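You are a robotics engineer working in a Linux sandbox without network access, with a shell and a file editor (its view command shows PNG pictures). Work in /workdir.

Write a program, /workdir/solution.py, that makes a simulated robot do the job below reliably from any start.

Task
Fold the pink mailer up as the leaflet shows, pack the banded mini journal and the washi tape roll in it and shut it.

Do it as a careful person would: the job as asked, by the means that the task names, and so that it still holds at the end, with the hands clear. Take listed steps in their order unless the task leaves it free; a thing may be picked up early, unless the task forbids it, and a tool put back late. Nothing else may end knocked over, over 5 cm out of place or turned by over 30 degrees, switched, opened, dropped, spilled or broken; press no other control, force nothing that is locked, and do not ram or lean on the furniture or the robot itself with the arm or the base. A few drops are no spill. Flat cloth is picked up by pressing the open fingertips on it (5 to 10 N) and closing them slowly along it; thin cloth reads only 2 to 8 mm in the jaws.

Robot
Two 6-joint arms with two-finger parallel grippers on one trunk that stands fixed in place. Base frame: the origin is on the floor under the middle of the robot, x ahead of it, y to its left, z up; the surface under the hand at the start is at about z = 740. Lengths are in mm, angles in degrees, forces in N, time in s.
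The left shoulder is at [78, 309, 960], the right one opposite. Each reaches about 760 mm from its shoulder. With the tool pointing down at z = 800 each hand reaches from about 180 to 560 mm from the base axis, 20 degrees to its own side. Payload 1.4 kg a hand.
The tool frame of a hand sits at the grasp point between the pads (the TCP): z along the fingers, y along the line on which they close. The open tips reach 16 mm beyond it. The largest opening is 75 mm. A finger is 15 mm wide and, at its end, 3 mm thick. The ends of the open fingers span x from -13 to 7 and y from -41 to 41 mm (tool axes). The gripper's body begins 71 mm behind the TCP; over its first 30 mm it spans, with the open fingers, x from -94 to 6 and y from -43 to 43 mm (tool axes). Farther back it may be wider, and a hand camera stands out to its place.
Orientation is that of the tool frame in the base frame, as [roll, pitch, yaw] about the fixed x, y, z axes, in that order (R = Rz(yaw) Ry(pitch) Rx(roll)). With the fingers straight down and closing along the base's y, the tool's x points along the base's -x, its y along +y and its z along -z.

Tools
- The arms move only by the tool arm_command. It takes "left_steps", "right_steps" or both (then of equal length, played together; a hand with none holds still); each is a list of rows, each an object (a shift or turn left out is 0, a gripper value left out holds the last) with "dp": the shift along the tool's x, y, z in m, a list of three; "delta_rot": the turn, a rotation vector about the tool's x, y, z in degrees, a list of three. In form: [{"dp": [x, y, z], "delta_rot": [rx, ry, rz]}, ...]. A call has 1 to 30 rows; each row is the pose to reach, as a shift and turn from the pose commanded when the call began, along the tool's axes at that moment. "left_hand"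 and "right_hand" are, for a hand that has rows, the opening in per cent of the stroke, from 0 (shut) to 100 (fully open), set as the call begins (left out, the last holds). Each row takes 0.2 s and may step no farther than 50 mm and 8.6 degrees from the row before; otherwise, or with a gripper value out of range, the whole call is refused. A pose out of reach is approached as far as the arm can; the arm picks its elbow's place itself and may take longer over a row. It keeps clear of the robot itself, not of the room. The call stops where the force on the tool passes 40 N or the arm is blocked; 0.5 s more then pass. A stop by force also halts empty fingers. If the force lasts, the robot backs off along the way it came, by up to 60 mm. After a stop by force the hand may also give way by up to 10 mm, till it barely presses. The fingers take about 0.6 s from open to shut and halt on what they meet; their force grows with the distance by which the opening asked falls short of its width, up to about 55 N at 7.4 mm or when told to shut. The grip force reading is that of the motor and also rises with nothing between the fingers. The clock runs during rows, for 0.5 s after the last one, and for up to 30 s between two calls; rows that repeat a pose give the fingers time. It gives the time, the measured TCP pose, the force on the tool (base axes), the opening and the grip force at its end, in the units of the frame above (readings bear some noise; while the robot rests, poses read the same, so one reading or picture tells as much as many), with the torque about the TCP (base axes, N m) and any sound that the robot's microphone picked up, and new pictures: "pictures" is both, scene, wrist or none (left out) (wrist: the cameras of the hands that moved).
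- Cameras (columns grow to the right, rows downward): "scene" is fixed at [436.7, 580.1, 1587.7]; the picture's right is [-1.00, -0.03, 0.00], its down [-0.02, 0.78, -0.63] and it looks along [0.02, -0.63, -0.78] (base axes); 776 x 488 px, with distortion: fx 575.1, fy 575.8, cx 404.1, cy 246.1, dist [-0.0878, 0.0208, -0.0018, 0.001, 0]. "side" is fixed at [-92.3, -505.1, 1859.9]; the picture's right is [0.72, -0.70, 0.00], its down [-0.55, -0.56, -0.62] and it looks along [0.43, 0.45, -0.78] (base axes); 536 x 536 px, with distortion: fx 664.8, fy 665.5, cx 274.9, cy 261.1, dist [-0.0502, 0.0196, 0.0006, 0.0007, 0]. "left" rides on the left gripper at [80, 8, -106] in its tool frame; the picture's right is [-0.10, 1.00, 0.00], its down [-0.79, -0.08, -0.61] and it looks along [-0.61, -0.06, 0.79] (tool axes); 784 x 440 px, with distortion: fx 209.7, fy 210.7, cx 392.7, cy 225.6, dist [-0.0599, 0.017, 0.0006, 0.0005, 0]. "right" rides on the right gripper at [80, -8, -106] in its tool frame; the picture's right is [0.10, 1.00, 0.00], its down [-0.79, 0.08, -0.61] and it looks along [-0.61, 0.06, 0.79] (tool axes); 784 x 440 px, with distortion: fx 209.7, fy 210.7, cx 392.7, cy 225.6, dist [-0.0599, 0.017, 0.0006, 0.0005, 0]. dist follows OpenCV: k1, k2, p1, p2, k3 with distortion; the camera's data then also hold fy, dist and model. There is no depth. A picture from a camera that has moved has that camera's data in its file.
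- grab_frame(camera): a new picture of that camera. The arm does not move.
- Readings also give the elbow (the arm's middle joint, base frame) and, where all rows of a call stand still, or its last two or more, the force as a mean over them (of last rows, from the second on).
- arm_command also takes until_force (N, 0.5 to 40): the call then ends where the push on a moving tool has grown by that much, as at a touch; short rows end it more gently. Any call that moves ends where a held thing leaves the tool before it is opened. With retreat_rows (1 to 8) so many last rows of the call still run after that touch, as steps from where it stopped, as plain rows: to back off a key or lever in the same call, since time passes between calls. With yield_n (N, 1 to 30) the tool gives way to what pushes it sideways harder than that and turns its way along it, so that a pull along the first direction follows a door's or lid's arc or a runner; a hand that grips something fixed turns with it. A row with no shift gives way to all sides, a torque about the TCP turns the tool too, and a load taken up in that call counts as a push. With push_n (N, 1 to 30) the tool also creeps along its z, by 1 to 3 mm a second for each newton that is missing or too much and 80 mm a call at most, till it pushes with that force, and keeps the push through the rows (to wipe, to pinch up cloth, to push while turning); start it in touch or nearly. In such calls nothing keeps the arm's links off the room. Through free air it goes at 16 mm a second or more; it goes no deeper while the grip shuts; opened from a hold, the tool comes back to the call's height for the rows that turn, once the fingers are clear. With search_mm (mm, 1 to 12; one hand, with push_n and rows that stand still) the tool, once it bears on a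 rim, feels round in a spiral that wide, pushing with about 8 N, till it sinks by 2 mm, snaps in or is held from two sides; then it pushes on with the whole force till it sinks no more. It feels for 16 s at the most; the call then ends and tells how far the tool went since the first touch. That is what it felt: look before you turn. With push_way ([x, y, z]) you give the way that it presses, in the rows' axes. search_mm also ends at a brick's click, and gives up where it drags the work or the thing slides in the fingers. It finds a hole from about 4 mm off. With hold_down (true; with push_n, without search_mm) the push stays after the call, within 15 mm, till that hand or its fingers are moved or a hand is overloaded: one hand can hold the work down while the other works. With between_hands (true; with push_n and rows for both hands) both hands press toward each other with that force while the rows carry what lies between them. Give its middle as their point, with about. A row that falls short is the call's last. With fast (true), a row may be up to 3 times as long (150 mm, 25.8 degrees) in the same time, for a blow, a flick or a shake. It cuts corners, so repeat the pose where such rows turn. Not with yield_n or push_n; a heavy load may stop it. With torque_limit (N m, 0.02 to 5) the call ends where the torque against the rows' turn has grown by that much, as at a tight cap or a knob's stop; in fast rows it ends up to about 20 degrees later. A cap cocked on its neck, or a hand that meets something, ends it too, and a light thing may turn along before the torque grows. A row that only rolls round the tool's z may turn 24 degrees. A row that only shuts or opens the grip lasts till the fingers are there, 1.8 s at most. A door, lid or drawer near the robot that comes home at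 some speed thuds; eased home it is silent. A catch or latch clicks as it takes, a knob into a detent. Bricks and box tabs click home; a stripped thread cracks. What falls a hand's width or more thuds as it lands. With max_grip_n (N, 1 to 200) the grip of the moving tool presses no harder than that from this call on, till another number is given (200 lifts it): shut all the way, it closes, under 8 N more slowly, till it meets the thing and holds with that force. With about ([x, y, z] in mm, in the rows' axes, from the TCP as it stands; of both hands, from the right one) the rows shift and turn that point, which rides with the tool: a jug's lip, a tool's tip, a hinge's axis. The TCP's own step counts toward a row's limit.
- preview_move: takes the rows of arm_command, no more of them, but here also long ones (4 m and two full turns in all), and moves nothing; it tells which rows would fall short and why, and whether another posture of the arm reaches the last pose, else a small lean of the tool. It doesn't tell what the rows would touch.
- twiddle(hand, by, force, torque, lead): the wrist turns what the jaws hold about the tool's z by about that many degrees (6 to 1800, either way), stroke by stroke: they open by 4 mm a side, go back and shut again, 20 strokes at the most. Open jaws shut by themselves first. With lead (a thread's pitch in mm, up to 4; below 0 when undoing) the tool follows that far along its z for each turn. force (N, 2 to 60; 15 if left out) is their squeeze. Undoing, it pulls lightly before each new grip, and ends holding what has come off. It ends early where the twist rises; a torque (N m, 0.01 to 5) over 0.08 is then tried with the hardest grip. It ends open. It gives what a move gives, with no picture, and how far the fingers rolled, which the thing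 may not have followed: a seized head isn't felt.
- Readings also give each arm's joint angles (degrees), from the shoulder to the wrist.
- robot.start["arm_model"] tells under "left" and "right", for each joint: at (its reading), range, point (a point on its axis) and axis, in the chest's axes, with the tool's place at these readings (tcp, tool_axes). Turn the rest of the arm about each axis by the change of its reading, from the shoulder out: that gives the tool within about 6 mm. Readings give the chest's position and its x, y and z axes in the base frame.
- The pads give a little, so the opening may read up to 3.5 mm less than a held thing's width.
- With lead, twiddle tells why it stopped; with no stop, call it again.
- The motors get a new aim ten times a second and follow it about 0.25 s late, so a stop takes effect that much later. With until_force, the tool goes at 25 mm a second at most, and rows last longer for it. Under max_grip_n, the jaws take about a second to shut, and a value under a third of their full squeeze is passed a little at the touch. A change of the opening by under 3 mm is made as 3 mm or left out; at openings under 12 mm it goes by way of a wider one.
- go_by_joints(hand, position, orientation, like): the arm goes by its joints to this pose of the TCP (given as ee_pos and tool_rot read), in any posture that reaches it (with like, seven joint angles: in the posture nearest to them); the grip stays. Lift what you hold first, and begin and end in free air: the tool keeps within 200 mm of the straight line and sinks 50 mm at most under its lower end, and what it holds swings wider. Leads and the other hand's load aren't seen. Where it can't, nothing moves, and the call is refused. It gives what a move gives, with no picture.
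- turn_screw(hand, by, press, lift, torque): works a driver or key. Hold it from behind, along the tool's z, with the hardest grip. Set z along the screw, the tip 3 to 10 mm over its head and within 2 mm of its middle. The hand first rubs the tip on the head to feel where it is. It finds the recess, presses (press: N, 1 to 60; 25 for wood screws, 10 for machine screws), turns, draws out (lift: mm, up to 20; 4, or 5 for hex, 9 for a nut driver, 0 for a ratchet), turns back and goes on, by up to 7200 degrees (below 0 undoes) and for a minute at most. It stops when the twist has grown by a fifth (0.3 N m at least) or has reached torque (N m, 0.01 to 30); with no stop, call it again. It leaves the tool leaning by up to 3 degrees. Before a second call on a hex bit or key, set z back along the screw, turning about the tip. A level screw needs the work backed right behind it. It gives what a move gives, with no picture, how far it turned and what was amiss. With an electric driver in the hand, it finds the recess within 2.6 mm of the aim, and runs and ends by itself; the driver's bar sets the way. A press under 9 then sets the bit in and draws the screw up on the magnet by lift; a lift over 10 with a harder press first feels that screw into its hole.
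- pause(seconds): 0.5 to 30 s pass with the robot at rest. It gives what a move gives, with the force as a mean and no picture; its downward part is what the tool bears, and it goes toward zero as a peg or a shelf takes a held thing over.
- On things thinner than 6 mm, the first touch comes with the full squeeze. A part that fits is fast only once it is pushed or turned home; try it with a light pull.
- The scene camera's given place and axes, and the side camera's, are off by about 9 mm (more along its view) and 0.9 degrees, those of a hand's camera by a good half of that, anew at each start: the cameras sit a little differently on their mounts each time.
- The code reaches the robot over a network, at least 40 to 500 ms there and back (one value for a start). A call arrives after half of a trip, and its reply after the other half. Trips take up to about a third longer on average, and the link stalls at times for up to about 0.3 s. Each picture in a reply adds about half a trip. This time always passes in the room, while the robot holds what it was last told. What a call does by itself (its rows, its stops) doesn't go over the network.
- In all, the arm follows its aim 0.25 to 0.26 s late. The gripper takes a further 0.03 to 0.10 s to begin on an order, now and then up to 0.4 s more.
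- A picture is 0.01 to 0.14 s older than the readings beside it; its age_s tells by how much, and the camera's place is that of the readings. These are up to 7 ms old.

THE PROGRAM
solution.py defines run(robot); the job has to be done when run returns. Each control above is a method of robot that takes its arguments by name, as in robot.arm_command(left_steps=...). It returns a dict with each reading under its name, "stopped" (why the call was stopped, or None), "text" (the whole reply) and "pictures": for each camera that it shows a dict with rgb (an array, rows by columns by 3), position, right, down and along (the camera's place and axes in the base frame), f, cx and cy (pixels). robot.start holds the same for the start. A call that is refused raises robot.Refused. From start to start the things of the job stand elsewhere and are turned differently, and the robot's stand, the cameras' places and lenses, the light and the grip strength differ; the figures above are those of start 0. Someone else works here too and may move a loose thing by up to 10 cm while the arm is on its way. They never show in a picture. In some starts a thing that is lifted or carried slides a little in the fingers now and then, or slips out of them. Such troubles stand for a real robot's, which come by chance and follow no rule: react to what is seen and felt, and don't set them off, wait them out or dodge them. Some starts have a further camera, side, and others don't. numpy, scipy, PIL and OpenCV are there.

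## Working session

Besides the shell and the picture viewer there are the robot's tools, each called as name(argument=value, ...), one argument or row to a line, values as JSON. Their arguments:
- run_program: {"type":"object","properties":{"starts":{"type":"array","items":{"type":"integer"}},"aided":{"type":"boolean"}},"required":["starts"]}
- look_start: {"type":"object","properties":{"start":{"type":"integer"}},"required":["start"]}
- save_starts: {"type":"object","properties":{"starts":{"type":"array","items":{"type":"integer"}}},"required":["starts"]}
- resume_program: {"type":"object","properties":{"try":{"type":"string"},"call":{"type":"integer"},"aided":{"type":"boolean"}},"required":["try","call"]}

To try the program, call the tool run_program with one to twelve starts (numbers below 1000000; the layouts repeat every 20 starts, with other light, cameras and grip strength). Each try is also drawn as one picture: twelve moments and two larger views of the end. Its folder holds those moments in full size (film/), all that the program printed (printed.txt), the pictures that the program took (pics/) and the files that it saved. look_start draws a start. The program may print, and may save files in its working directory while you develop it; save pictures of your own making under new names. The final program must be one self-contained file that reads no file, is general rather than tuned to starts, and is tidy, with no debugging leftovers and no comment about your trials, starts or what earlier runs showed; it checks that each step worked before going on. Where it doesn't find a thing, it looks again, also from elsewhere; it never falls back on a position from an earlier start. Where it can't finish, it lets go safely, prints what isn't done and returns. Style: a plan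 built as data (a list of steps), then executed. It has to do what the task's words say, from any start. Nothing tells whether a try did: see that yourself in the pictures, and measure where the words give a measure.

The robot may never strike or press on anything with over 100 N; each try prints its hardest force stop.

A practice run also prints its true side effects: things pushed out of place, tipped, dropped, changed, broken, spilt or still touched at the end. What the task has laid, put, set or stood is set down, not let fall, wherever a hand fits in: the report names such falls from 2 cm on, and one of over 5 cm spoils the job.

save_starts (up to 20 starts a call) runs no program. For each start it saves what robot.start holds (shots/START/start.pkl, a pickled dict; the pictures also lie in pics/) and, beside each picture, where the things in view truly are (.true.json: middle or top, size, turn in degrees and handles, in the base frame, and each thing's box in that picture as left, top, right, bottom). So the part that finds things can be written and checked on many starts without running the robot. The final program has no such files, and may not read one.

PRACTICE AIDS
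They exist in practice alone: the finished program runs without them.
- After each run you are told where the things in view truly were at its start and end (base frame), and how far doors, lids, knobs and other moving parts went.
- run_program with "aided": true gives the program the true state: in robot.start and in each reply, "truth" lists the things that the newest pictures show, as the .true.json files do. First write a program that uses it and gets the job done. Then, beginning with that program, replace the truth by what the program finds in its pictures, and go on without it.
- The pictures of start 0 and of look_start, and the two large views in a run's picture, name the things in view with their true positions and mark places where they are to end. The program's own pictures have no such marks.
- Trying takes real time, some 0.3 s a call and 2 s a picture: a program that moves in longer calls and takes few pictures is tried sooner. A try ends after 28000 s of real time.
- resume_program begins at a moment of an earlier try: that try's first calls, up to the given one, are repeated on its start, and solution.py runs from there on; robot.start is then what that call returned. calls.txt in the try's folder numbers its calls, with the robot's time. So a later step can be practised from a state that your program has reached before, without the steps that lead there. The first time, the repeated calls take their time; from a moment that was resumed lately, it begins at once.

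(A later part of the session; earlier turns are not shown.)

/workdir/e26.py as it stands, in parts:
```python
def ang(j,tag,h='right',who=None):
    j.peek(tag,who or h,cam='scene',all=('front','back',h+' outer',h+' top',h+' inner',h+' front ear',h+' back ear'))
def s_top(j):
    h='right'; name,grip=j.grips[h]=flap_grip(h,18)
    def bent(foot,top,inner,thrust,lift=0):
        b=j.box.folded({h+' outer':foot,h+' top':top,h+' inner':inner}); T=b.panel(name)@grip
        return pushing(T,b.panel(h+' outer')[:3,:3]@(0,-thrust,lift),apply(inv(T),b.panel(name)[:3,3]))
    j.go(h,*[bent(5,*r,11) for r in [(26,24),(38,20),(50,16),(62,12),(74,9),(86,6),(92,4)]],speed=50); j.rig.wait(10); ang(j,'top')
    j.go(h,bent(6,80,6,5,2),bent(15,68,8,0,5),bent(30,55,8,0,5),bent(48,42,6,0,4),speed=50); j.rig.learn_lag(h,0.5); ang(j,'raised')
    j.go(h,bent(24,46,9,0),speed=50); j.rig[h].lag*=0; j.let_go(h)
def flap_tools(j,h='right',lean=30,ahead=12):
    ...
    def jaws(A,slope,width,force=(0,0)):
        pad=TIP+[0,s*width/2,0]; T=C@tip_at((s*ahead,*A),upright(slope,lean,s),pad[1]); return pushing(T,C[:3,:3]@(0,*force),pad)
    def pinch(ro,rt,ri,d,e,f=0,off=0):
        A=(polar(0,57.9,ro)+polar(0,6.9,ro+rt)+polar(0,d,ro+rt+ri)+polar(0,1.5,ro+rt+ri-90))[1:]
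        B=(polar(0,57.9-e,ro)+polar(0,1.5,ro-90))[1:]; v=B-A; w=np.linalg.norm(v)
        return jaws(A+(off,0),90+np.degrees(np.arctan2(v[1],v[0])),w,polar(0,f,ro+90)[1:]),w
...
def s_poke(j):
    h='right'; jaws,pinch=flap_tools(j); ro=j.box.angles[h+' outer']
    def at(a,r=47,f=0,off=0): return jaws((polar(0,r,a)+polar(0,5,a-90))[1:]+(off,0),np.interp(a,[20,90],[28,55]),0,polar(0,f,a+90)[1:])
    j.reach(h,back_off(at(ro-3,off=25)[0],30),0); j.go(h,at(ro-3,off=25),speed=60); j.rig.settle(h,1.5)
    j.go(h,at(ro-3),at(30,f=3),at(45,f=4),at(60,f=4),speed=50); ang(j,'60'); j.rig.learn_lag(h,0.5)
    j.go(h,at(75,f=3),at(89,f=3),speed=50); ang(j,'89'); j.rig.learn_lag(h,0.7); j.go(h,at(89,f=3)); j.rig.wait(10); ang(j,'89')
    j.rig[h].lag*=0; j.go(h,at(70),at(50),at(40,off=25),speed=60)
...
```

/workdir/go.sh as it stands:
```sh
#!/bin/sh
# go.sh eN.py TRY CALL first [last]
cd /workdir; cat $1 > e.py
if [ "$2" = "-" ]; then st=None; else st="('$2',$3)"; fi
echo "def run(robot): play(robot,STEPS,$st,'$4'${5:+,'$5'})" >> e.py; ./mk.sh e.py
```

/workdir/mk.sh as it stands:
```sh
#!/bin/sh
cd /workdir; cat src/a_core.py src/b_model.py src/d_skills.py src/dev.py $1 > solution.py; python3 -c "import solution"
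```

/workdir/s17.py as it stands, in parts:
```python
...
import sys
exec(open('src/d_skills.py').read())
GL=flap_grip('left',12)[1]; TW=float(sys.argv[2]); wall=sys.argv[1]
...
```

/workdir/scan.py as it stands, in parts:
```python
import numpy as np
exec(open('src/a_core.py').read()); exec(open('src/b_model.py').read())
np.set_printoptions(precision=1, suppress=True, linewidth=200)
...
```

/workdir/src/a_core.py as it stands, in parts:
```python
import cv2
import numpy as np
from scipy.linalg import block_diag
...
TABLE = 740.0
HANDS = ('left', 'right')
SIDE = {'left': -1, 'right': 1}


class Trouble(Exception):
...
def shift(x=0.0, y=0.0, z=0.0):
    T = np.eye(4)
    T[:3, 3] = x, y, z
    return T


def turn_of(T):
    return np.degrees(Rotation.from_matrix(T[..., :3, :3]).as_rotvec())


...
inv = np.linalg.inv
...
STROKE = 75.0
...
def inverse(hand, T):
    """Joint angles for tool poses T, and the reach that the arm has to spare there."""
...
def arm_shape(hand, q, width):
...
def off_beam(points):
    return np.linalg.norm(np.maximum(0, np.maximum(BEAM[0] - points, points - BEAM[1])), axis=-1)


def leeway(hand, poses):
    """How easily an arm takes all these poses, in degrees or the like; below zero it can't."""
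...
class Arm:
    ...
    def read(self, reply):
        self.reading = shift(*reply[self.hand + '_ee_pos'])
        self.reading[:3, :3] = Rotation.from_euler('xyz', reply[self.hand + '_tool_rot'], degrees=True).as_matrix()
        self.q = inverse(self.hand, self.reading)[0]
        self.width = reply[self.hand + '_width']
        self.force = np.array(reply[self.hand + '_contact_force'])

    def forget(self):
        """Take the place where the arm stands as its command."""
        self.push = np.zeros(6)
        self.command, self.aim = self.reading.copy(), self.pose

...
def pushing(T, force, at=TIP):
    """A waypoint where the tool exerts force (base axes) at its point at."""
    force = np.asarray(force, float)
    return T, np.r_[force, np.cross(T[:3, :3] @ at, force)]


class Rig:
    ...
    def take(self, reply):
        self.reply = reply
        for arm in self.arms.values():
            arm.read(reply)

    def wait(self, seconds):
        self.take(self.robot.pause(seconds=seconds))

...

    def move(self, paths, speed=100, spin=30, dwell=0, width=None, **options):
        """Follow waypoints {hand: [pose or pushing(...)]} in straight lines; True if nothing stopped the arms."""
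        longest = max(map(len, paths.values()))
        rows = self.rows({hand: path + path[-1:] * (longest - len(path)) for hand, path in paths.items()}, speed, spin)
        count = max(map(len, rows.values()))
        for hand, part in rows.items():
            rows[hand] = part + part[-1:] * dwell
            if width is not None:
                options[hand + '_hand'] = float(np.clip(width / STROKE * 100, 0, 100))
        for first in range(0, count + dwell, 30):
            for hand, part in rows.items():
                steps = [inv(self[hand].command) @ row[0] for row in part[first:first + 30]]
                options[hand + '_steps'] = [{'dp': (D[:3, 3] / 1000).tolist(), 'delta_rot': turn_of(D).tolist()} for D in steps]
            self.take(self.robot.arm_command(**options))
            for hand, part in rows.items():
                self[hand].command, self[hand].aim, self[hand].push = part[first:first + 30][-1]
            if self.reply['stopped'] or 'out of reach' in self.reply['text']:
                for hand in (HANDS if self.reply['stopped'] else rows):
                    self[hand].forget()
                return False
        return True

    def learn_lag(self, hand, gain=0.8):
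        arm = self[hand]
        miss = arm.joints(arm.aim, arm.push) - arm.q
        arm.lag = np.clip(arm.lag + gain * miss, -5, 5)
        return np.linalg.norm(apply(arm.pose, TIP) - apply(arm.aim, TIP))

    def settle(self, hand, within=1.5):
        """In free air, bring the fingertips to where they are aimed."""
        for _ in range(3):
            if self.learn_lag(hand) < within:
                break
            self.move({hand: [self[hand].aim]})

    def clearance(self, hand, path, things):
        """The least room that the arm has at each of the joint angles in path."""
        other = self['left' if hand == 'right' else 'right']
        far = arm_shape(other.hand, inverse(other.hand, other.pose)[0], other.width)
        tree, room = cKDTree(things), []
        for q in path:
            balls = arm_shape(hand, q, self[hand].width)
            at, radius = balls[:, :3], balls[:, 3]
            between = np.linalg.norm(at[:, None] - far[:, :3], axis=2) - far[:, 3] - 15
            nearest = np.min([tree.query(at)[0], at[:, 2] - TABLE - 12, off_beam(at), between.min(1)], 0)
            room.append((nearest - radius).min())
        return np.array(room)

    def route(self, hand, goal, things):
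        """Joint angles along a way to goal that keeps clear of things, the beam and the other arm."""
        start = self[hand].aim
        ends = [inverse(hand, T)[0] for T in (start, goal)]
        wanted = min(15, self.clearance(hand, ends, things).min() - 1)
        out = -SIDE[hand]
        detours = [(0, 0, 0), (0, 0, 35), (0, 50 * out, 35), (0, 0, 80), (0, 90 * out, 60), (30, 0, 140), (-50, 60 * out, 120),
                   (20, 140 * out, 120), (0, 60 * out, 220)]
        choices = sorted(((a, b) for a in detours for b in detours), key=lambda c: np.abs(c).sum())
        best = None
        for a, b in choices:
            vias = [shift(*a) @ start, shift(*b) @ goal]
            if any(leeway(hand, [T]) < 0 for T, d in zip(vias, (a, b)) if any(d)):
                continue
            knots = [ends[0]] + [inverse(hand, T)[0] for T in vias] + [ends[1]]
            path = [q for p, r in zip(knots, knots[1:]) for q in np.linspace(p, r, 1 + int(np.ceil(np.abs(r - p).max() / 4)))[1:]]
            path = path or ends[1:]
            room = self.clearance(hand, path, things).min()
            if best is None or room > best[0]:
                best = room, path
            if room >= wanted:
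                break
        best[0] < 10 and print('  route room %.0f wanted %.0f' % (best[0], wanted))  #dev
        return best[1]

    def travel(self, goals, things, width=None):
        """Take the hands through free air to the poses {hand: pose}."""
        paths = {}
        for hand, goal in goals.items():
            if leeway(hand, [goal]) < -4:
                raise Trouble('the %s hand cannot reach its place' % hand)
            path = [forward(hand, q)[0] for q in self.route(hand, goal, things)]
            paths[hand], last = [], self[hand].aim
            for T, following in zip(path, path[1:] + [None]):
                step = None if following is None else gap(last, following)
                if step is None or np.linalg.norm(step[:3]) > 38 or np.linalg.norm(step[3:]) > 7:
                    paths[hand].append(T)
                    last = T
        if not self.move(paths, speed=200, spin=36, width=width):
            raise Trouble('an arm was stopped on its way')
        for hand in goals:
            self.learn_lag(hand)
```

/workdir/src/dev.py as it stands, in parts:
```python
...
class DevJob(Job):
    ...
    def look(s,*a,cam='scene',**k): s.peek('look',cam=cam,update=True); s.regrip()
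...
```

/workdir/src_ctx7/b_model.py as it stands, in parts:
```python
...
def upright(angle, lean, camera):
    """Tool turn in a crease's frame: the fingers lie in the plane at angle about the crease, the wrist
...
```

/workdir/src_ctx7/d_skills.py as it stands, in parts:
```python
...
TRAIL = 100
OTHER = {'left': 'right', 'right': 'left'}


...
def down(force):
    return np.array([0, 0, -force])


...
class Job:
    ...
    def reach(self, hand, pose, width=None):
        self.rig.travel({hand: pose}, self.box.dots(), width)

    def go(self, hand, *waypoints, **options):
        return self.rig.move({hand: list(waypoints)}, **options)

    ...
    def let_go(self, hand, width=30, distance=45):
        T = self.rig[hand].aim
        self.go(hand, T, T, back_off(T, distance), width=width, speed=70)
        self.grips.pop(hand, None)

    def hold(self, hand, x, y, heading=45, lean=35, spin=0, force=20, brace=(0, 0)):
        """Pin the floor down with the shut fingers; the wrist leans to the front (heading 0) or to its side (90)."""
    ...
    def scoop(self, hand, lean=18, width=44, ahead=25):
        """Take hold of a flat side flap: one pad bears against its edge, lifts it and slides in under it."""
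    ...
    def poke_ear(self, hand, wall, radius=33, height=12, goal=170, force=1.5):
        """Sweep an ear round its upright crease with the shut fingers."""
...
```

resume_program(
  try="064_start0",
  call=124,
  aided=true,
)

```text
start 0: the program ran to its end; ended at 392 s after 42 calls; force stops 0; side effects: mailer is still touched; mailer right front ear is still touched; picture: runs/074_start0/film.png
truly, at the start (base frame, mm): pink mailer middle [390.0, 70.0, 741.0], turned -108.0 degrees; banded mini journal middle [508.0, -229.0, 752.0], turned -5.0 degrees; pink mailer inside top [394.0, 69.0, 743.0], turned -108.0 degrees; washi tape roll middle [495.0, -323.0, 752.0], turned 171.0 degrees; order board middle [503.0, -269.0, 742.0], turned -9.0 degrees; pink mailer right inner wall middle [333.0, -102.0, 741.0], turned to -0.0 degrees (shut 90.0, open 0.0); pink mailer right wall top middle [343.0, -72.0, 741.0], turned to -0.0 degrees (shut 90.0, open 0.0); pink mailer right back ear middle [431.0, -57.0, 741.0], turned to 0.0 degrees (shut 90.0, open 0.0); pink mailer right outer wall middle [353.0, -42.0, 741.0], turned to -0.0 degrees (shut 90.0, open 0.0); pink mailer right lid wing middle [511.0, -73.0, 741.0], turned to 0.0 degrees (shut 90.0, open 0.0); pink mailer right front ear middle [281.0, -7.0, 741.0], turned to -0.0 degrees (shut 90.0, open 0.0); pink mailer left front ear middle [349.0, 197.0, 741.0], turned to -0.0 degrees (shut 90.0, open 0.0); pink mailer back wall middle [467.0, 45.0, 741.0], turned to -0.0 degrees (shut 90.0, open 0.0); pink mailer left inner wall middle [447.0, 242.0, 741.0], turned to -0.0 degrees (shut 90.0, open 0.0); pink mailer lid middle [542.0, 20.0, 741.0], turned to -0.0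 degrees (shut 90.0, open 0.0); pink mailer left wall top middle [437.0, 212.0, 741.0], turned to -0.0 degrees (shut 90.0, open 0.0)
truly, at the end (base frame, mm): pink mailer middle [361.0, 202.0, 741.0], turned -91.0 degrees; banded mini journal middle [508.0, -229.0, 752.0], turned -5.0 degrees; pink mailer inside top [365.0, 202.0, 743.0], turned -91.0 degrees; washi tape roll middle [495.0, -323.0, 752.0], turned 171.0 degrees; pink mailer right front ear middle [323.0, 116.0, 774.0], turned to 86.5 degrees (shut 90.0, open 0.0); pink mailer front wall middle [302.0, 203.0, 769.0], turned to 74.3 degrees (shut 90.0, open 0.0); pink mailer right outer wall middle [360.0, 85.0, 746.0], turned to 9.3 degrees (shut 90.0, open 0.0); pink mailer right back ear middle [401.0, 121.0, 775.0], turned to 100.5 degrees (shut 90.0, open 0.0); pink mailer right wall top middle [359.0, 54.0, 753.0], turned to 25.7 degrees (shut 90.0, open 0.0); pink mailer right inner wall middle [359.0, 30.0, 774.0], turned to 7.8 degrees (shut 90.0, open 0.0); pink mailer back wall middle [424.0, 201.0, 769.0], turned to 68.3 degrees (shut 90.0, open 0.0); pink mailer left front ear middle [302.0, 310.0, 768.0], turned to -4.4 degrees (shut 90.0, open 0.0); pink mailer left outer wall middle [363.0, 320.0, 742.0], turned to 0.5 degrees (shut 90.0, open 0.0); pink mailer left back ear middle [428.0, 308.0, 766.0], turned to -9.6 degrees (shut 90.0, open 0.0); pink mailer left wall top middle [363.0, 352.0, 742.0], turned to 0.5 degrees (shut 90.0, open 0.0); pink mailer right lid wing middle [452.0, 103.0, 842.0], turned to 0.1 degrees (shut 90.0, open 0.0)
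truly, parts that move: pink mailer right inner wall turns from 90 (shut) to 0 (open) degrees: -0 at the start, -0 to 27 on the way, 7.8 at the end; pink mailer right wall top turns from 90 (shut) to 0 (open) degrees: -0 at the start, -0 to 89.7 on the way, 25.7 at the end; pink mailer right back ear turns from 90 (shut) to 0 (open) degrees: 0 at the start, 0 to 100.6 on the way, 100.5 at the end; pink mailer right outer wall turns from 90 (shut) to 0 (open) degrees: -0 at the start, -0 to 61.4 on the way, 9.3 at the end; pink mailer right lid wing turns from 90 (shut) to 0 (open) degrees: 0 at the start, 0 to 0.1 on the way, 0.1 at the end; pink mailer right front ear turns from 90 (shut) to 0 (open) degrees: -0 at the start, -0 to 95.2 on the way, 86.5 at the end; pink mailer left front ear turns from 90 (shut) to 0 (open) degrees: -0 at the start, -4.5 to -0 on the way, -4.4 at the end; pink mailer back wall turns from 90 (shut) to 0 (open) degrees: -0 at the start, -0 to 68.3 on the way, 68.3 at the end
127 top front=75 back=68 ro=4 rt=90 ri=8 rfe=95 rbe=101 | err [ 1.4 -2.3  1.5] F [12.7 -0.3  2. ] w 2.3
129 raised front=75 back=68 ro=61 rt=30 ri=3 rfe=95 rbe=101 | err [-9.  -2.5  8.9] F [10.5 -5.6 -1.9] w 2.0
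132 look ro=21 rt=52 ri=12
MARK 132 top
    [362 204 -92   0   0  -1] front=75 back=68 lfe=-4 lbe=-10 li=44 rfe=95 rbe=101 ro=21 rt=52 ri=12
  route room -6 wanted -6
137 60 front=75 back=68 ro=9 rt=26 ri=8 rfe=95 rbe=101 | err [-20.8   1.3  24.9] F [ 2.2 -1.1 -2.6] w 0.0
139 89 front=75 back=68 ro=9 rt=26 ri=8 rfe=95 rbe=101 | err [-3.3 -3.6  0.6] F [ 0.6 -1.2  0.2] w 0.0
142 89 front=75 back=68 ro=9 rt=26 ri=8 rfe=95 rbe=101 | err [-1.4 -1.5  0.3] F [-0.4  0.3  0.2] w 0.0
144 look ro=6 rt=24 ri=8
MARK 144 poke
    [362 204 -92   0   0  -1] front=75 back=68 lfe=-4 lbe=-10 li=44 rfe=95 rbe=101 ro=6 rt=24 ri=8
w 51.954105573777696
147 ready front=75 back=68 ro=4 rt=23 ri=8 rfe=95 rbe=100 | err [-0.5 -1.1 -0. ] F [-0.1 -0.  -1.3] w 51.6
149 (57, 80, 15, 40, 20, 1) front=75 back=68 ro=9 rt=26 ri=8 rfe=95 rbe=100 | err [-2.7  1.1  6.6] F [0.4 0.9 2. ] w 51.6
151 (70, 80, 15, 40, 20, 2) front=75 back=68 ro=9 rt=26 ri=8 rfe=95 rbe=100 | err [-6.8 -1.7  2.8] F [ 4.  -1.1 -0. ] w 51.6
153 (88, 80, 15, 40, 20, 2) front=75 back=68 ro=9 rt=26 ri=8 rfe=95 rbe=100 | err [-3.3  0.   4.9] F [ 5.5 -3.1  0.6] w 51.6
155 80 28 w46 front=75 back=68 ro=9 rt=26 ri=8 rfe=95 rbe=100 | err [-3.3  0.1  3.9] F [1.5 0.1 0.4] w 45.5
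157 80 42 w39 front=75 back=68 ro=9 rt=26 ri=8 rfe=95 rbe=100 | err [-3.   0.3  2.1] F [-0.8 -0.4  0. ] w 38.6
159 80 56 w32 front=75 back=68 ro=9 rt=26 ri=8 rfe=95 rbe=100 | err [-1.5  0.7  3.4] F [ 1.6  0.1 -0.3] w 32.5
161 80 70 w25 front=75 back=68 ro=9 rt=26 ri=8 rfe=95 rbe=100 | err [-1.4  0.9  2.1] F [ 1.7 -1.3 -0.6] w 23.5
163 80 85 w17 front=75 back=68 ro=9 rt=26 ri=8 rfe=95 rbe=100 | err [0.3 0.4 0.4] F [ 1.7 -0.1  0.1] w 16.5
165 80 100 w10 front=74 back=68 ro=9 rt=26 ri=8 rfe=86 rbe=100 | err [ 5.1 -1.5 -6.4] F [-2.  -0.1  0.3] w 4.1
166 look rfe=86 ro=9
MARK 166 roll
    [361 202 -91   0   0  -1] front=74 back=68 lfe=-4 lbe=-10 li=44 rfe=86 rbe=100 ro=9 rt=26 ri=8
```

```bash
cd /workdir; python3 - <<'E'
p='src/a_core.py'; s=open(p).read()
a=s.index("    def clearance("); b=s.index("    def travel(")
s=s[:a]+'''    def clearance(self, hand, path, things):
        """At each of the joint angles in path, the room that the arm has from things, the table, the beam and the other arm."""
        other = self[OTHER[hand]]
        far, room = arm_shape(other.hand, inverse(other.hand, other.pose)[0], other.width), []
        for q in path:
            balls = arm_shape(hand, q, self[hand].width)
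            at, radius = balls[:, :3], balls[:, 3]
            between = np.linalg.norm(at[:, None] - far[:, :3], axis=2) - far[:, 3] - 15
            room.append(np.min([things.query(at)[0], at[:, 2] - TABLE - 5, off_beam(at), between.min(1)] - radius, 1))
        return np.array(room)

    def route(self, hand, goal, things):
        """Joint angles along a way to goal that keeps clear, or at least as clear as its ends are."""
        start, things, out = self[hand].aim, cKDTree(things), -SIDE[hand]
        ends = [inverse(hand, T)[0] for T in (start, goal)]
        first, last = self.clearance(hand, ends, things) - 2

        def detours(T):
            moves = [(0, 0, 0), (0, 0, 35), -45 * T[:3, 2], (0, 50 * out, 35), (0, 0, 80), (0, 90 * out, 60), (30, 0, 140),
                     (-50, 60 * out, 120), (20, 140 * out, 120), (0, 60 * out, 220)]
            return [(np.abs(m).sum(), inverse(hand, shift(*m) @ T)[0]) for m in moves if not any(m) or leeway(hand, [shift(*m) @ T]) > 0]

        best = None
        for (_, a), (_, b) in sorted(product(detours(start), detours(goal)), key=lambda pair: pair[0][0] + pair[1][0]):
            knots = ends[0], a, b, ends[1]
            path = [q for p, r in zip(knots, knots[1:]) for q in np.linspace(p, r, 1 + int(np.ceil(np.abs(r - p).max() / 3)))[1:]]
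            path = path or ends[1:]
            gone = np.cumsum(np.abs(np.diff([ends[0]] + path, axis=0)).max(1))[:, None]
            wanted = np.minimum(18, np.minimum(first + gone / 2, last + (gone[-1] - gone) / 2))
            lack = (wanted - self.clearance(hand, path, things)).max()
            if best is None or lack < best[0]:
                best = lack, path
            if lack <= 0:
                break
        (best[0] > 0 or min(*first, *last) < 0) and print('  route lack %.0f' % best[0], first + 2, last + 2)  #dev
        return best[1]

'''+s[b:]
s=s.replace("SIDE = {'left': -1, 'right': 1}\n","SIDE = {'left': -1, 'right': 1}\nOTHER = {'left': 'right', 'right': 'left'}\n").replace("import cv2\n","from itertools import product\n\nimport cv2\n",1)
open(p,'w').write(s)
p='src/d_skills.py'; s=open(p).read(); s=s.replace("OTHER = {'left': 'right', 'right': 'left'}\n",""); open(p,'w').write(s)
s=open('e26.py').read()
s=s.replace("upright(slope,lean,s),pad[1])","upright(slope,np.interp(slope,[25,60],[8,lean]),s),pad[1])")
s=s.replace("ang(j,'60');","ang(j,'60'); assert j.seen.angles[h+' outer']>35;")
open('e26.py','w').write(s)
E
./go.sh e26.py 074_start0 132 poke roll
```

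```text
(no output)
```

resume_program(
  try="074_start0",
  call=132,
  aided=true,
)

```text
start 0: the program ran to its end; ended at 397 s after 36 calls; force stops 0; side effects: mailer right side is still touched; mailer right inner is still touched; picture: runs/075_start0/film.png
truly, at the start (base frame, mm): pink mailer middle [390.0, 70.0, 741.0], turned -108.0 degrees; banded mini journal middle [508.0, -229.0, 752.0], turned -5.0 degrees; pink mailer inside top [394.0, 69.0, 743.0], turned -108.0 degrees; washi tape roll middle [495.0, -323.0, 752.0], turned 171.0 degrees; order board middle [503.0, -269.0, 742.0], turned -9.0 degrees; pink mailer right inner wall middle [333.0, -102.0, 741.0], turned to -0.0 degrees (shut 90.0, open 0.0); pink mailer right wall top middle [343.0, -72.0, 741.0], turned to -0.0 degrees (shut 90.0, open 0.0); pink mailer right back ear middle [431.0, -57.0, 741.0], turned to 0.0 degrees (shut 90.0, open 0.0); pink mailer right outer wall middle [353.0, -42.0, 741.0], turned to -0.0 degrees (shut 90.0, open 0.0); pink mailer right lid wing middle [511.0, -73.0, 741.0], turned to 0.0 degrees (shut 90.0, open 0.0); pink mailer right front ear middle [281.0, -7.0, 741.0], turned to -0.0 degrees (shut 90.0, open 0.0); pink mailer left front ear middle [349.0, 197.0, 741.0], turned to -0.0 degrees (shut 90.0, open 0.0); pink mailer back wall middle [467.0, 45.0, 741.0], turned to -0.0 degrees (shut 90.0, open 0.0); pink mailer left inner wall middle [447.0, 242.0, 741.0], turned to -0.0 degrees (shut 90.0, open 0.0); pink mailer lid middle [542.0, 20.0, 741.0], turned to -0.0 degrees (shut 90.0, open 0.0); pink mailer left wall top middle [437.0, 212.0, 741.0], turned to -0.0 degrees (shut 90.0, open 0.0)
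truly, at the end (base frame, mm): pink mailer middle [366.0, 217.0, 741.0], turned -93.0 degrees; banded mini journal middle [508.0, -229.0, 752.0], turned -5.0 degrees; pink mailer inside top [370.0, 217.0, 743.0], turned -93.0 degrees; washi tape roll middle [495.0, -323.0, 752.0], turned 171.0 degrees; pink mailer right wall top middle [362.0, 132.0, 801.0], turned to 56.0 degrees (shut 90.0, open 0.0); pink mailer right inner wall middle [363.0, 148.0, 778.0], turned to 95.2 degrees (shut 90.0, open 0.0); pink mailer right outer wall middle [362.0, 129.0, 771.0], turned to 90.4 degrees (shut 90.0, open 0.0); pink mailer right front ear middle [326.0, 135.0, 774.0], turned to 93.7 degrees (shut 90.0, open 0.0); pink mailer front wall middle [308.0, 220.0, 769.0], turned to 76.3 degrees (shut 90.0, open 0.0); pink mailer right back ear middle [404.0, 132.0, 776.0], turned to 93.2 degrees (shut 90.0, open 0.0); pink mailer back wall middle [429.0, 214.0, 768.0], turned to 67.0 degrees (shut 90.0, open 0.0); pink mailer left front ear middle [311.0, 327.0, 768.0], turned to -4.4 degrees (shut 90.0, open 0.0); pink mailer left outer wall middle [372.0, 334.0, 742.0], turned to 0.5 degrees (shut 90.0, open 0.0); pink mailer right lid wing middle [456.0, 115.0, 841.0], turned to 0.1 degrees (shut 90.0, open 0.0); pink mailer left back ear middle [437.0, 321.0, 765.0], turned to -9.6 degrees (shut 90.0, open 0.0); pink mailer lid middle [460.0, 213.0, 841.0], turned to -0.7 degrees (shut 90.0, open 0.0)
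truly, parts that move: pink mailer right inner wall turns from 90 (shut) to 0 (open) degrees: -0 at the start, -0 to 95.2 on the way, 95.2 at the end; pink mailer right wall top turns from 90 (shut) to 0 (open) degrees: -0 at the start, -0 to 89.7 on the way, 56 at the end; pink mailer right back ear turns from 90 (shut) to 0 (open) degrees: 0 at the start, 0 to 108.6 on the way, 93.2 at the end; pink mailer right outer wall turns from 90 (shut) to 0 (open) degrees: -0 at the start, -0 to 94 on the way, 90.4 at the end; pink mailer right lid wing turns from 90 (shut) to 0 (open) degrees: 0 at the start, 0 to 0.1 on the way, 0.1 at the end; pink mailer right front ear turns from 90 (shut) to 0 (open) degrees: -0 at the start, -0 to 109.3 on the way, 93.7 at the end; pink mailer left front ear turns from 90 (shut) to 0 (open) degrees: -0 at the start, -4.5 to -0 on the way, -4.4 at the end; pink mailer back wall turns from 90 (shut) to 0 (open) degrees: -0 at the start, -0 to 68.3 on the way, 67 at the end
138 60 front=75 back=68 ro=72 rt=52 ri=12 rfe=95 rbe=101 | err [-8.9  0.7 10.4] F [ 2.2  0.5 -4.4] w 0.0
140 89 front=75 back=68 ro=87 rt=52 ri=12 rfe=95 rbe=101 | err [ 0.2  1.1 -0.5] F [ 5.7 -2.2  0.7] w 0.0
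143 89 front=75 back=68 ro=88 rt=52 ri=12 rfe=95 rbe=101 | err [-0.1  1.  -0. ] F [1.6 1.8 0.2] w 0.0
145 look ro=50
MARK 145 poke
    [362 204 -92   0   0  -1] front=75 back=68 lfe=-4 lbe=-10 li=44 rfe=95 rbe=100 ro=50 rt=52 ri=12
w 51.954105573777696
149 ready front=75 back=68 ro=50 rt=52 ri=12 rfe=95 rbe=100 | err [-0.6 -0.1  1.3] F [ 0.2 -0.3  0.1] w 51.6
151 (57, 80, 15, 40, 20, 1) front=75 back=68 ro=70 rt=58 ri=12 rfe=95 rbe=100 | err [-2.4  4.2 11.5] F [ 1.  -0.2  0.4] w 51.6
153 (70, 80, 15, 40, 20, 2) front=75 back=68 ro=80 rt=64 ri=13 rfe=95 rbe=100 | err [-4.2  3.5  7.8] F [-0.7  2.7 -1.5] w 51.6
155 (88, 80, 15, 40, 20, 2) front=76 back=68 ro=91 rt=66 ri=17 rfe=100 rbe=101 | err [-0.9  2.7  7. ] F [ 4.2 -1.4  0.9] w 51.6
157 80 28 w46 front=76 back=68 ro=93 rt=68 ri=23 rfe=106 rbe=106 | err [-1.8  2.6  8.7] F [ 7.2 -1.6  2.8] w 45.8
159 80 42 w39 front=77 back=68 ro=94 rt=70 ri=30 rfe=109 rbe=109 | err [-3.2  2.5 10.5] F [ 2.2 -0.6  4.6] w 39.7
160 STOP stopped in row 3 (right hand): the held thing left the tool; the comma
161 80 56 w32 front=76 back=68 ro=94 rt=64 ri=51 rfe=109 rbe=106 | err [0. 0. 0.] F [-1.3 -0.8  0.9] w 30.2
162 STOP stopped in row 5 (right hand): the held thing left the tool; the comma
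163 80 70 w25 front=76 back=68 ro=93 rt=63 ri=58 rfe=104 rbe=103 moved [-11   4   1   0  -1   0] | err [0. 0. 0.] F [-0.2  1.6 -0. ] w 23.5
165 80 85 w17 front=76 back=67 ro=91 rt=58 ri=86 rfe=96 rbe=96 moved [-14   4   0   0   0   0] | err [-14.    4.5  16.9] F [ 1.6 -0.8  7.7] w 16.5
167 80 100 w10 front=76 back=67 ro=91 rt=57 ri=90 rfe=95 rbe=94 moved [-13   4   0   0   0   0] | err [-15.7   6.   16. ] F [ 0.  -1.   9.7] w 16.2
168 look rbe=93 ro=90 rt=56 ri=95 moved [-14   4   0   0   0   0]
MARK 168 roll
    [366 217 -93   0   0  -1] front=76 back=67 lfe=-4 lbe=-10 li=44 rfe=94 rbe=93 ro=90 rt=56 ri=95
```

```bash
cd /workdir
python3 - <<'E'
p='src/a_core.py'; s=open(p).read()
a=s.index("    def move(self"); b=s.index("    def learn_lag(")
s=s[:a]+'''    def move(self, paths, speed=100, spin=30, dwell=0, width=None, **options):
        """Follow waypoints {hand: [pose or pushing(...)]} in straight lines; True if nothing stopped the arms."""
        longest = max(map(len, paths.values()))
        rows = self.rows({hand: path + path[-1:] * (longest - len(path)) for hand, path in paths.items()}, speed, spin)
        count = max(map(len, rows.values()))
        for hand, part in rows.items():
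            rows[hand] = part + part[-1:] * dwell
            if width is not None:
                options[hand + '_hand'] = float(np.clip(width / STROKE * 100, 0, 100))
        for first in range(0, count + dwell, 30):
            for hand, part in rows.items():
                steps = [inv(self[hand].command) @ row[0] for row in part[first:first + 30]]
                options[hand + '_steps'] = [{'dp': (D[:3, 3] / 1000).tolist(), 'delta_rot': turn_of(D).tolist()} for D in steps]
            self.take(self.robot.arm_command(**options))
            for hand, part in rows.items():
                self[hand].command, self[hand].aim, self[hand].push = part[first:first + 30][-1]
            if self.reply['stopped'] or 'out of reach' in self.reply['text']:
                self.recover(rows)
                return False
        return True

    def recover(self, moved):
        """After a stop all commands lapse: a hand that stood pressing presses again."""
        for hand in (HANDS if self.reply['stopped'] else moved):
            arm = self[hand]
            pressing = arm.aim, arm.push
            arm.forget()
            if hand not in moved and pressing[1].any():
                self.later[hand] = pressing
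        if self.later:
            paths, self.later = {hand: [point] for hand, point in self.later.items()}, {}
            self.move(paths, speed=60)

'''+s[b:]
s=s.replace('''        for hand in (HANDS if self.reply['stopped'] else moved):
            arm = self[hand]
            pressing = arm.aim, arm.push
            arm.forget()
            if hand not in moved and pressing[1].any():
                self.later[hand] = pressing
        if self.later:
            paths, self.later = {hand: [point] for hand, point in self.later.items()}, {}
            self.move(paths, speed=60)
''','''        lapsed = [arm for arm in self.arms.values() if self.reply['stopped'] or arm.hand in moved]
        pressing = {arm.hand: [(arm.aim, arm.push)] for arm in lapsed if arm.hand not in moved and arm.push.any()}
        for arm in lapsed:
            arm.forget()
        if pressing:
            reply = self.reply
            self.move(pressing, speed=60)
            self.reply = reply
''')
open(p,'w').write(s)
E
cat > e27.py <<'E'
exec(open('/workdir/e26.py').read())
def s_hold(j):
    j.let_go('left'); j.look(); j.hold('left',-30,-21,45,35,force=17,brace=(3,0))
def s_rfe(j): j.poke_ear('right','front',goal=150)
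def s_rbe(j): j.poke_ear('right','back',goal=146)
def s_scoop(j): j.scoop('right')
def s_roll(j):
    h='right'; jaws,pinch=flap_tools(j); ro=j.box.angles[h+' outer']
    P,w=pinch(55,70,14,42,20,off=45)
    j.reach(h,P[0],w); j.rig.settle(h,1.5)
    for rows in ([(55,70,14,42,20,1,20),(57,70,14,42,20,1),(70,70,14,42,20,1)],[(80,70,14,42,20,1),(86,70,16,41,20,1)]):
        j.go(h,*[pinch(*r)[0] for r in rows],speed=50); ang(j,str(rows[-1])); j.rig.learn_lag(h,0.5)
    for rt,ri,d,e in ((68,34,39,22),(66,52,36,24),(64,70,34,25),(62,86,32,26),(60,102,31,27),(60,120,31,27)):
        P,w=pinch(88,rt,ri,d,e,1.5)
        j.go(h,P,speed=30,width=w-1 if ri<120 else 0,max_grip_n=25 if ri<120 else 8,dwell=2 if ri<120 else 5); ang(j,'%d %d w%.0f'%(rt,ri,w)); j.rig.learn_lag(h,0.4)
STEPS=[('hold',s_hold),('rbe',s_rbe),('rfe',s_rfe),('scoop',s_scoop),('top',s_top),('poke',s_poke),('roll',s_roll)]
E
./go.sh e27.py 055_start0 60 hold roll
```

```text
(no output)
```

resume_program(
  try="055_start0",
  call=60,
  aided=true,
)

```text
start 0: the program ran to its end; ended at 387 s after 99 calls; force stops 0; side effects: mailer is still touched; mailer right side is still touched; mailer right inner is still touched; picture: runs/076_start0/film.png
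truly, at the start (base frame, mm): pink mailer middle [390.0, 70.0, 741.0], turned -108.0 degrees; banded mini journal middle [508.0, -229.0, 752.0], turned -5.0 degrees; pink mailer inside top [394.0, 69.0, 743.0], turned -108.0 degrees; washi tape roll middle [495.0, -323.0, 752.0], turned 171.0 degrees; order board middle [503.0, -269.0, 742.0], turned -9.0 degrees; pink mailer right inner wall middle [333.0, -102.0, 741.0], turned to -0.0 degrees (shut 90.0, open 0.0); pink mailer right wall top middle [343.0, -72.0, 741.0], turned to -0.0 degrees (shut 90.0, open 0.0); pink mailer right back ear middle [431.0, -57.0, 741.0], turned to 0.0 degrees (shut 90.0, open 0.0); pink mailer right outer wall middle [353.0, -42.0, 741.0], turned to -0.0 degrees (shut 90.0, open 0.0); pink mailer right lid wing middle [511.0, -73.0, 741.0], turned to 0.0 degrees (shut 90.0, open 0.0); pink mailer right front ear middle [281.0, -7.0, 741.0], turned to -0.0 degrees (shut 90.0, open 0.0); pink mailer left front ear middle [349.0, 197.0, 741.0], turned to -0.0 degrees (shut 90.0, open 0.0); pink mailer back wall middle [467.0, 45.0, 741.0], turned to -0.0 degrees (shut 90.0, open 0.0); pink mailer left inner wall middle [447.0, 242.0, 741.0], turned to -0.0 degrees (shut 90.0, open 0.0); pink mailer lid middle [542.0, 20.0, 741.0], turned to -0.0 degrees (shut 90.0, open 0.0); pink mailer left wall top middle [437.0, 212.0, 741.0], turned to -0.0 degrees (shut 90.0, open 0.0)
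truly, at the end (base frame, mm): pink mailer middle [362.0, 204.0, 741.0], turned -91.0 degrees; banded mini journal middle [508.0, -229.0, 752.0], turned -5.0 degrees; pink mailer inside top [366.0, 204.0, 743.0], turned -91.0 degrees; washi tape roll middle [495.0, -323.0, 752.0], turned 171.0 degrees; pink mailer right wall top middle [361.0, 138.0, 796.0], turned to 74.0 degrees (shut 90.0, open 0.0); pink mailer right inner wall middle [361.0, 168.0, 788.0], turned to 12.7 degrees (shut 90.0, open 0.0); pink mailer right outer wall middle [361.0, 125.0, 769.0], turned to 109.2 degrees (shut 90.0, open 0.0); pink mailer front wall middle [296.0, 204.0, 766.0], turned to 60.5 degrees (shut 90.0, open 0.0); pink mailer right front ear middle [306.0, 138.0, 771.0], turned to 147.5 degrees (shut 90.0, open 0.0); pink mailer right back ear middle [415.0, 137.0, 772.0], turned to 146.9 degrees (shut 90.0, open 0.0); pink mailer left front ear middle [296.0, 312.0, 765.0], turned to -4.4 degrees (shut 90.0, open 0.0); pink mailer left outer wall middle [363.0, 321.0, 742.0], turned to 0.5 degrees (shut 90.0, open 0.0); pink mailer back wall middle [427.0, 203.0, 767.0], turned to 61.0 degrees (shut 90.0, open 0.0); pink mailer left back ear middle [430.0, 310.0, 764.0], turned to -7.5 degrees (shut 90.0, open 0.0); pink mailer right lid wing middle [465.0, 104.0, 836.0], turned to 0.1 degrees (shut 90.0, open 0.0); pink mailer left wall top middle [363.0, 354.0, 742.0], turned to 0.5 degrees (shut 90.0, open 0.0)
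truly, parts that move: pink mailer right inner wall turns from 90 (shut) to 0 (open) degrees: -0 at the start, -21.4 to 25.7 on the way, 12.7 at the end; pink mailer right wall top turns from 90 (shut) to 0 (open) degrees: -0 at the start, -9.5 to 74 on the way, 74 at the end; pink mailer right back ear turns from 90 (shut) to 0 (open) degrees: 0 at the start, -21.1 to 154.8 on the way, 146.9 at the end; pink mailer right outer wall turns from 90 (shut) to 0 (open) degrees: -0 at the start, -0.3 to 115.2 on the way, 109.2 at the end; pink mailer right lid wing turns from 90 (shut) to 0 (open) degrees: 0 at the start, -1.6 to 0.1 on the way, 0.1 at the end; pink mailer right front ear turns from 90 (shut) to 0 (open) degrees: -0 at the start, -13.7 to 154.8 on the way, 147.5 at the end; pink mailer left front ear turns from 90 (shut) to 0 (open) degrees: -0 at the start, -15.9 to -0 on the way, -4.4 at the end; pink mailer back wall turns from 90 (shut) to 0 (open) degrees: -0 at the start, -0.8 to 86.3 on the way, 61 at the end
   1. ] F [ 2.3 -0.1 -2.4] w 44.4
112 scoop ro=11 rt=13 ri=12 | err [-4.4 -2.6  5.2] F [ 3.4 -1.7  3.5] w 44.4
114 scoop ro=7 rt=13 ri=12 | err [ 7.  -3.1 -3.1] F [ 5.7 -2.4 -0. ] w 44.4
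116 scooped ro=7 rt=12 ri=12 | err [13.1 -3.  -8.5] F [ 4.3 -3.2  0.6] w 44.4
119 bitten ro=12 rt=21 ri=18 | err [-5.8  0.9  4.8] F [-2.   0.5  0. ] w 2.0
120 look ro=12 rt=21 ri=18
MARK 120 scoop
    [361 202 -92   0   0  -1] front=76 back=66 lfe=-4 lbe=-10 li=44 rfe=92 rbe=83 ro=12 rt=21 ri=18
123 top front=55 back=54 ro=115 rt=-10 ri=-21 rfe=151 rbe=150 moved [-2  1  0  0  0  1] | err [-68.8  -1.1  36.2] F [ 5.9 -1.   6.3] w 2.0
125 raised front=68 back=65 ro=86 rt=5 ri=-2 rfe=92 rbe=88 moved [-2  1  0  0  0  1] | err [-27.9   2.1   5.4] F [ 3.3 -1.8 -4. ] w 2.0
128 look front=68 rbe=88 ro=52 rt=1 ri=8 moved [-2  1  0  0  0  1]
MARK 128 top
    [362 204 -91   0   0  -1] front=68 back=65 lfe=-4 lbe=-7 li=44 rfe=92 rbe=88 ro=52 ri=8
132 60 front=68 back=65 ro=84 rt=1 ri=8 rfe=92 rbe=88 | err [-17.5   3.5  22.3] F [ 0.3  1.2 -0.9] w 0.0
134 89 front=68 back=65 ro=96 rt=1 ri=8 rfe=106 rbe=104 | err [-8.5  2.2  9.8] F [ 3.1 -1.1  0.3] w 0.0
137 89 front=68 back=65 ro=96 rt=1 ri=8 rfe=106 rbe=104 | err [-8.1  2.1  9.4] F [ 2.  -0.8  1.8] w 0.0
139 look ro=66
MARK 139 poke
    [362 204 -91   0   0  -1] front=68 back=65 lfe=-4 lbe=-7 li=44 rfe=92 rbe=88 ro=66 ri=8
144 (70, 70, 14, 42, 20, 1) front=68 back=65 ro=100 rt=13 ri=16 rfe=120 rbe=114 | err [ 1.7  0.4 -1.5] F [ 4.7 -1.3  0.4] w 57.4
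146 (86, 70, 16, 41, 20, 1) front=66 back=64 ro=107 rt=28 ri=20 rfe=148 rbe=144 | err [3.7 1.7 2.6] F [ 4.1 -0.9  1.7] w 57.4
148 68 34 w50 front=64 back=62 ro=108 rt=36 ri=22 rfe=147 rbe=144 | err [-7.7  2.7 12. ] F [1.6 0.2 2.1] w 48.4
150 66 52 w42 front=63 back=61 ro=108 rt=46 ri=23 rfe=143 rbe=140 | err [-14.2   2.7  14.5] F [ 2.5 -0.4  2.2] w 41.2
152 64 70 w34 front=62 back=60 ro=108 rt=58 ri=23 rfe=148 rbe=144 | err [-14.4   3.1  14.7] F [ 2.1 -0.6  5.2] w 32.5
154 62 86 w26 front=61 back=60 ro=109 rt=68 ri=20 rfe=148 rbe=145 | err [-14.8   3.5  14.9] F [ 6.7 -3.   6. ] w 25.8
156 60 102 w19 front=61 back=61 ro=109 rt=71 ri=17 rfe=149 rbe=146 | err [-16.7   4.4  18.2] F [ 2.1 -1.   8.1] w 19.7
158 60 120 w9 front=60 back=61 ro=109 rt=74 ri=13 rfe=148 rbe=147 | err [-18.8   5.5  21.8] F [ 0.  -2.   9.6] w 13.6
159 look front=60 back=61 rfe=148 rbe=147 ro=109 rt=74 ri=13
MARK 159 roll
    [362 204 -91   0   0  -1] front=60 back=61 lfe=-4 lbe=-8 li=44 rfe=148 rbe=147 ro=109 rt=74 ri=13
```

```bash
cd /workdir; head -22 runs/076_start0/printed.txt | cut -c1-170; python3 - <<'E'
s=open('e26.py').read()
s=s.replace("j.go(h,*[bent(5,*r,11) for r in [(26,24),(38,20),(50,16),(62,12),(74,9),(86,6),(92,4)]],speed=50); j.rig.wait(10); ang(j,'top')",
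"j.go(h,bent(0,26,24,0,-4),bent(0,30,24,6,-4),bent(0,40,22,10,-4),speed=40); ang(j,'down'); assert j.seen.angles[h+' outer']<10\n    j.go(h,*[bent(0,*r,10,-4) for r in [(52,18),(64,14),(76,11),(88,8),(94,6)]],speed=50); j.rig.wait(10); ang(j,'top'); assert j.seen.angles[h+' top']>75")
s=s.replace("bent(6,80,6,5,2),bent(15,68,8,0,5),bent(30,55,8,0,5),bent(48,42,6,0,4)","bent(2,82,8,0,0),bent(12,70,8,0,4),bent(26,57,8,0,4),bent(44,45,6,0,3)")
open('e26.py','w').write(s)
s=open('e27.py').read().replace("goal=150","goal=135"); open('e27.py','w').write(s)
E
```

```text
62 look 
66 hold front=77 | err [1.5 0.5 0.2] F [-1.2  1.5 16. ] w 0.0
67 look front=77
MARK 67 hold
    [362 203 -92   0   0  -1] front=77 back=67 lfe=-4 lbe=-10 li=44 rbe=-6
73 a20 h8 r34 a10 back=75 rbe=15 | err [ 0.3 -0.5 -3.6] F [-2.5  5.6 -4.2] w 0.0
79 a135 h23 r38 a132 back=72 rbe=140 | err [-5.5  3.1 11.1] F [ 4.1 -2.4  2. ] w 0.0
82 a146 h9 r31 a140 rbe=145 | err [ 1.1  1.8 -3.8] F [-2.8  1.2 -1.4] w 0.0
85 look rbe=83
MARK 85 rbe
    [361 203 -92   0   0  -1] front=77 back=66 lfe=-4 lbe=-10 li=44 rbe=83
91 a20 h17 r26 a10 rfe=43 | err [-6.8 -2.9  4.2] F [ 2.2 -3.8  1.3] w 0.0
97 a135 h10 r29 a127 rfe=134 | err [ 2. -3. -3.] F [1.6 0.1 2.2] w 0.0
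100 a150 h9 r32 a146 rfe=155 | err [-1.  -2.2 -3.5] F [-1.   2.1 -0.5] w 0.0
103 look 
MARK 103 rfe
    [361 203 -92   0   0  -1] front=76 back=66 lfe=-4 lbe=-10 li=44 rfe=92 rbe=83
108 scoop rt=10 ri=10 | err [ 2.8 -1.2 -5.4] F [3.  2.9 0.3] w 44.9
110 scoop ro=9 rt=13 ri=12 | err [-10.6  -3.3   1. ] F [ 2.3 -0.1 -2.4] w 44.4
112 scoop ro=11 rt=13 ri=12 | err [-4.4 -2.6  5.2] F [ 3.4 -1.7  3.5] w 44.4
114 scoop ro=7 rt=13 ri=12 | err [ 7.  -3.1 -3.1] F [ 5.7 -2.4 -0. ] w 44.4
116 scooped ro=7 rt=12 ri=12 | err [13.1 -3.  -8.5] F [ 4.3 -3.2  0.6] w 44.4
```

```bash
cd /workdir; ./go.sh e27.py 076_start0 85 rfe roll
```

```text
(no output)
```

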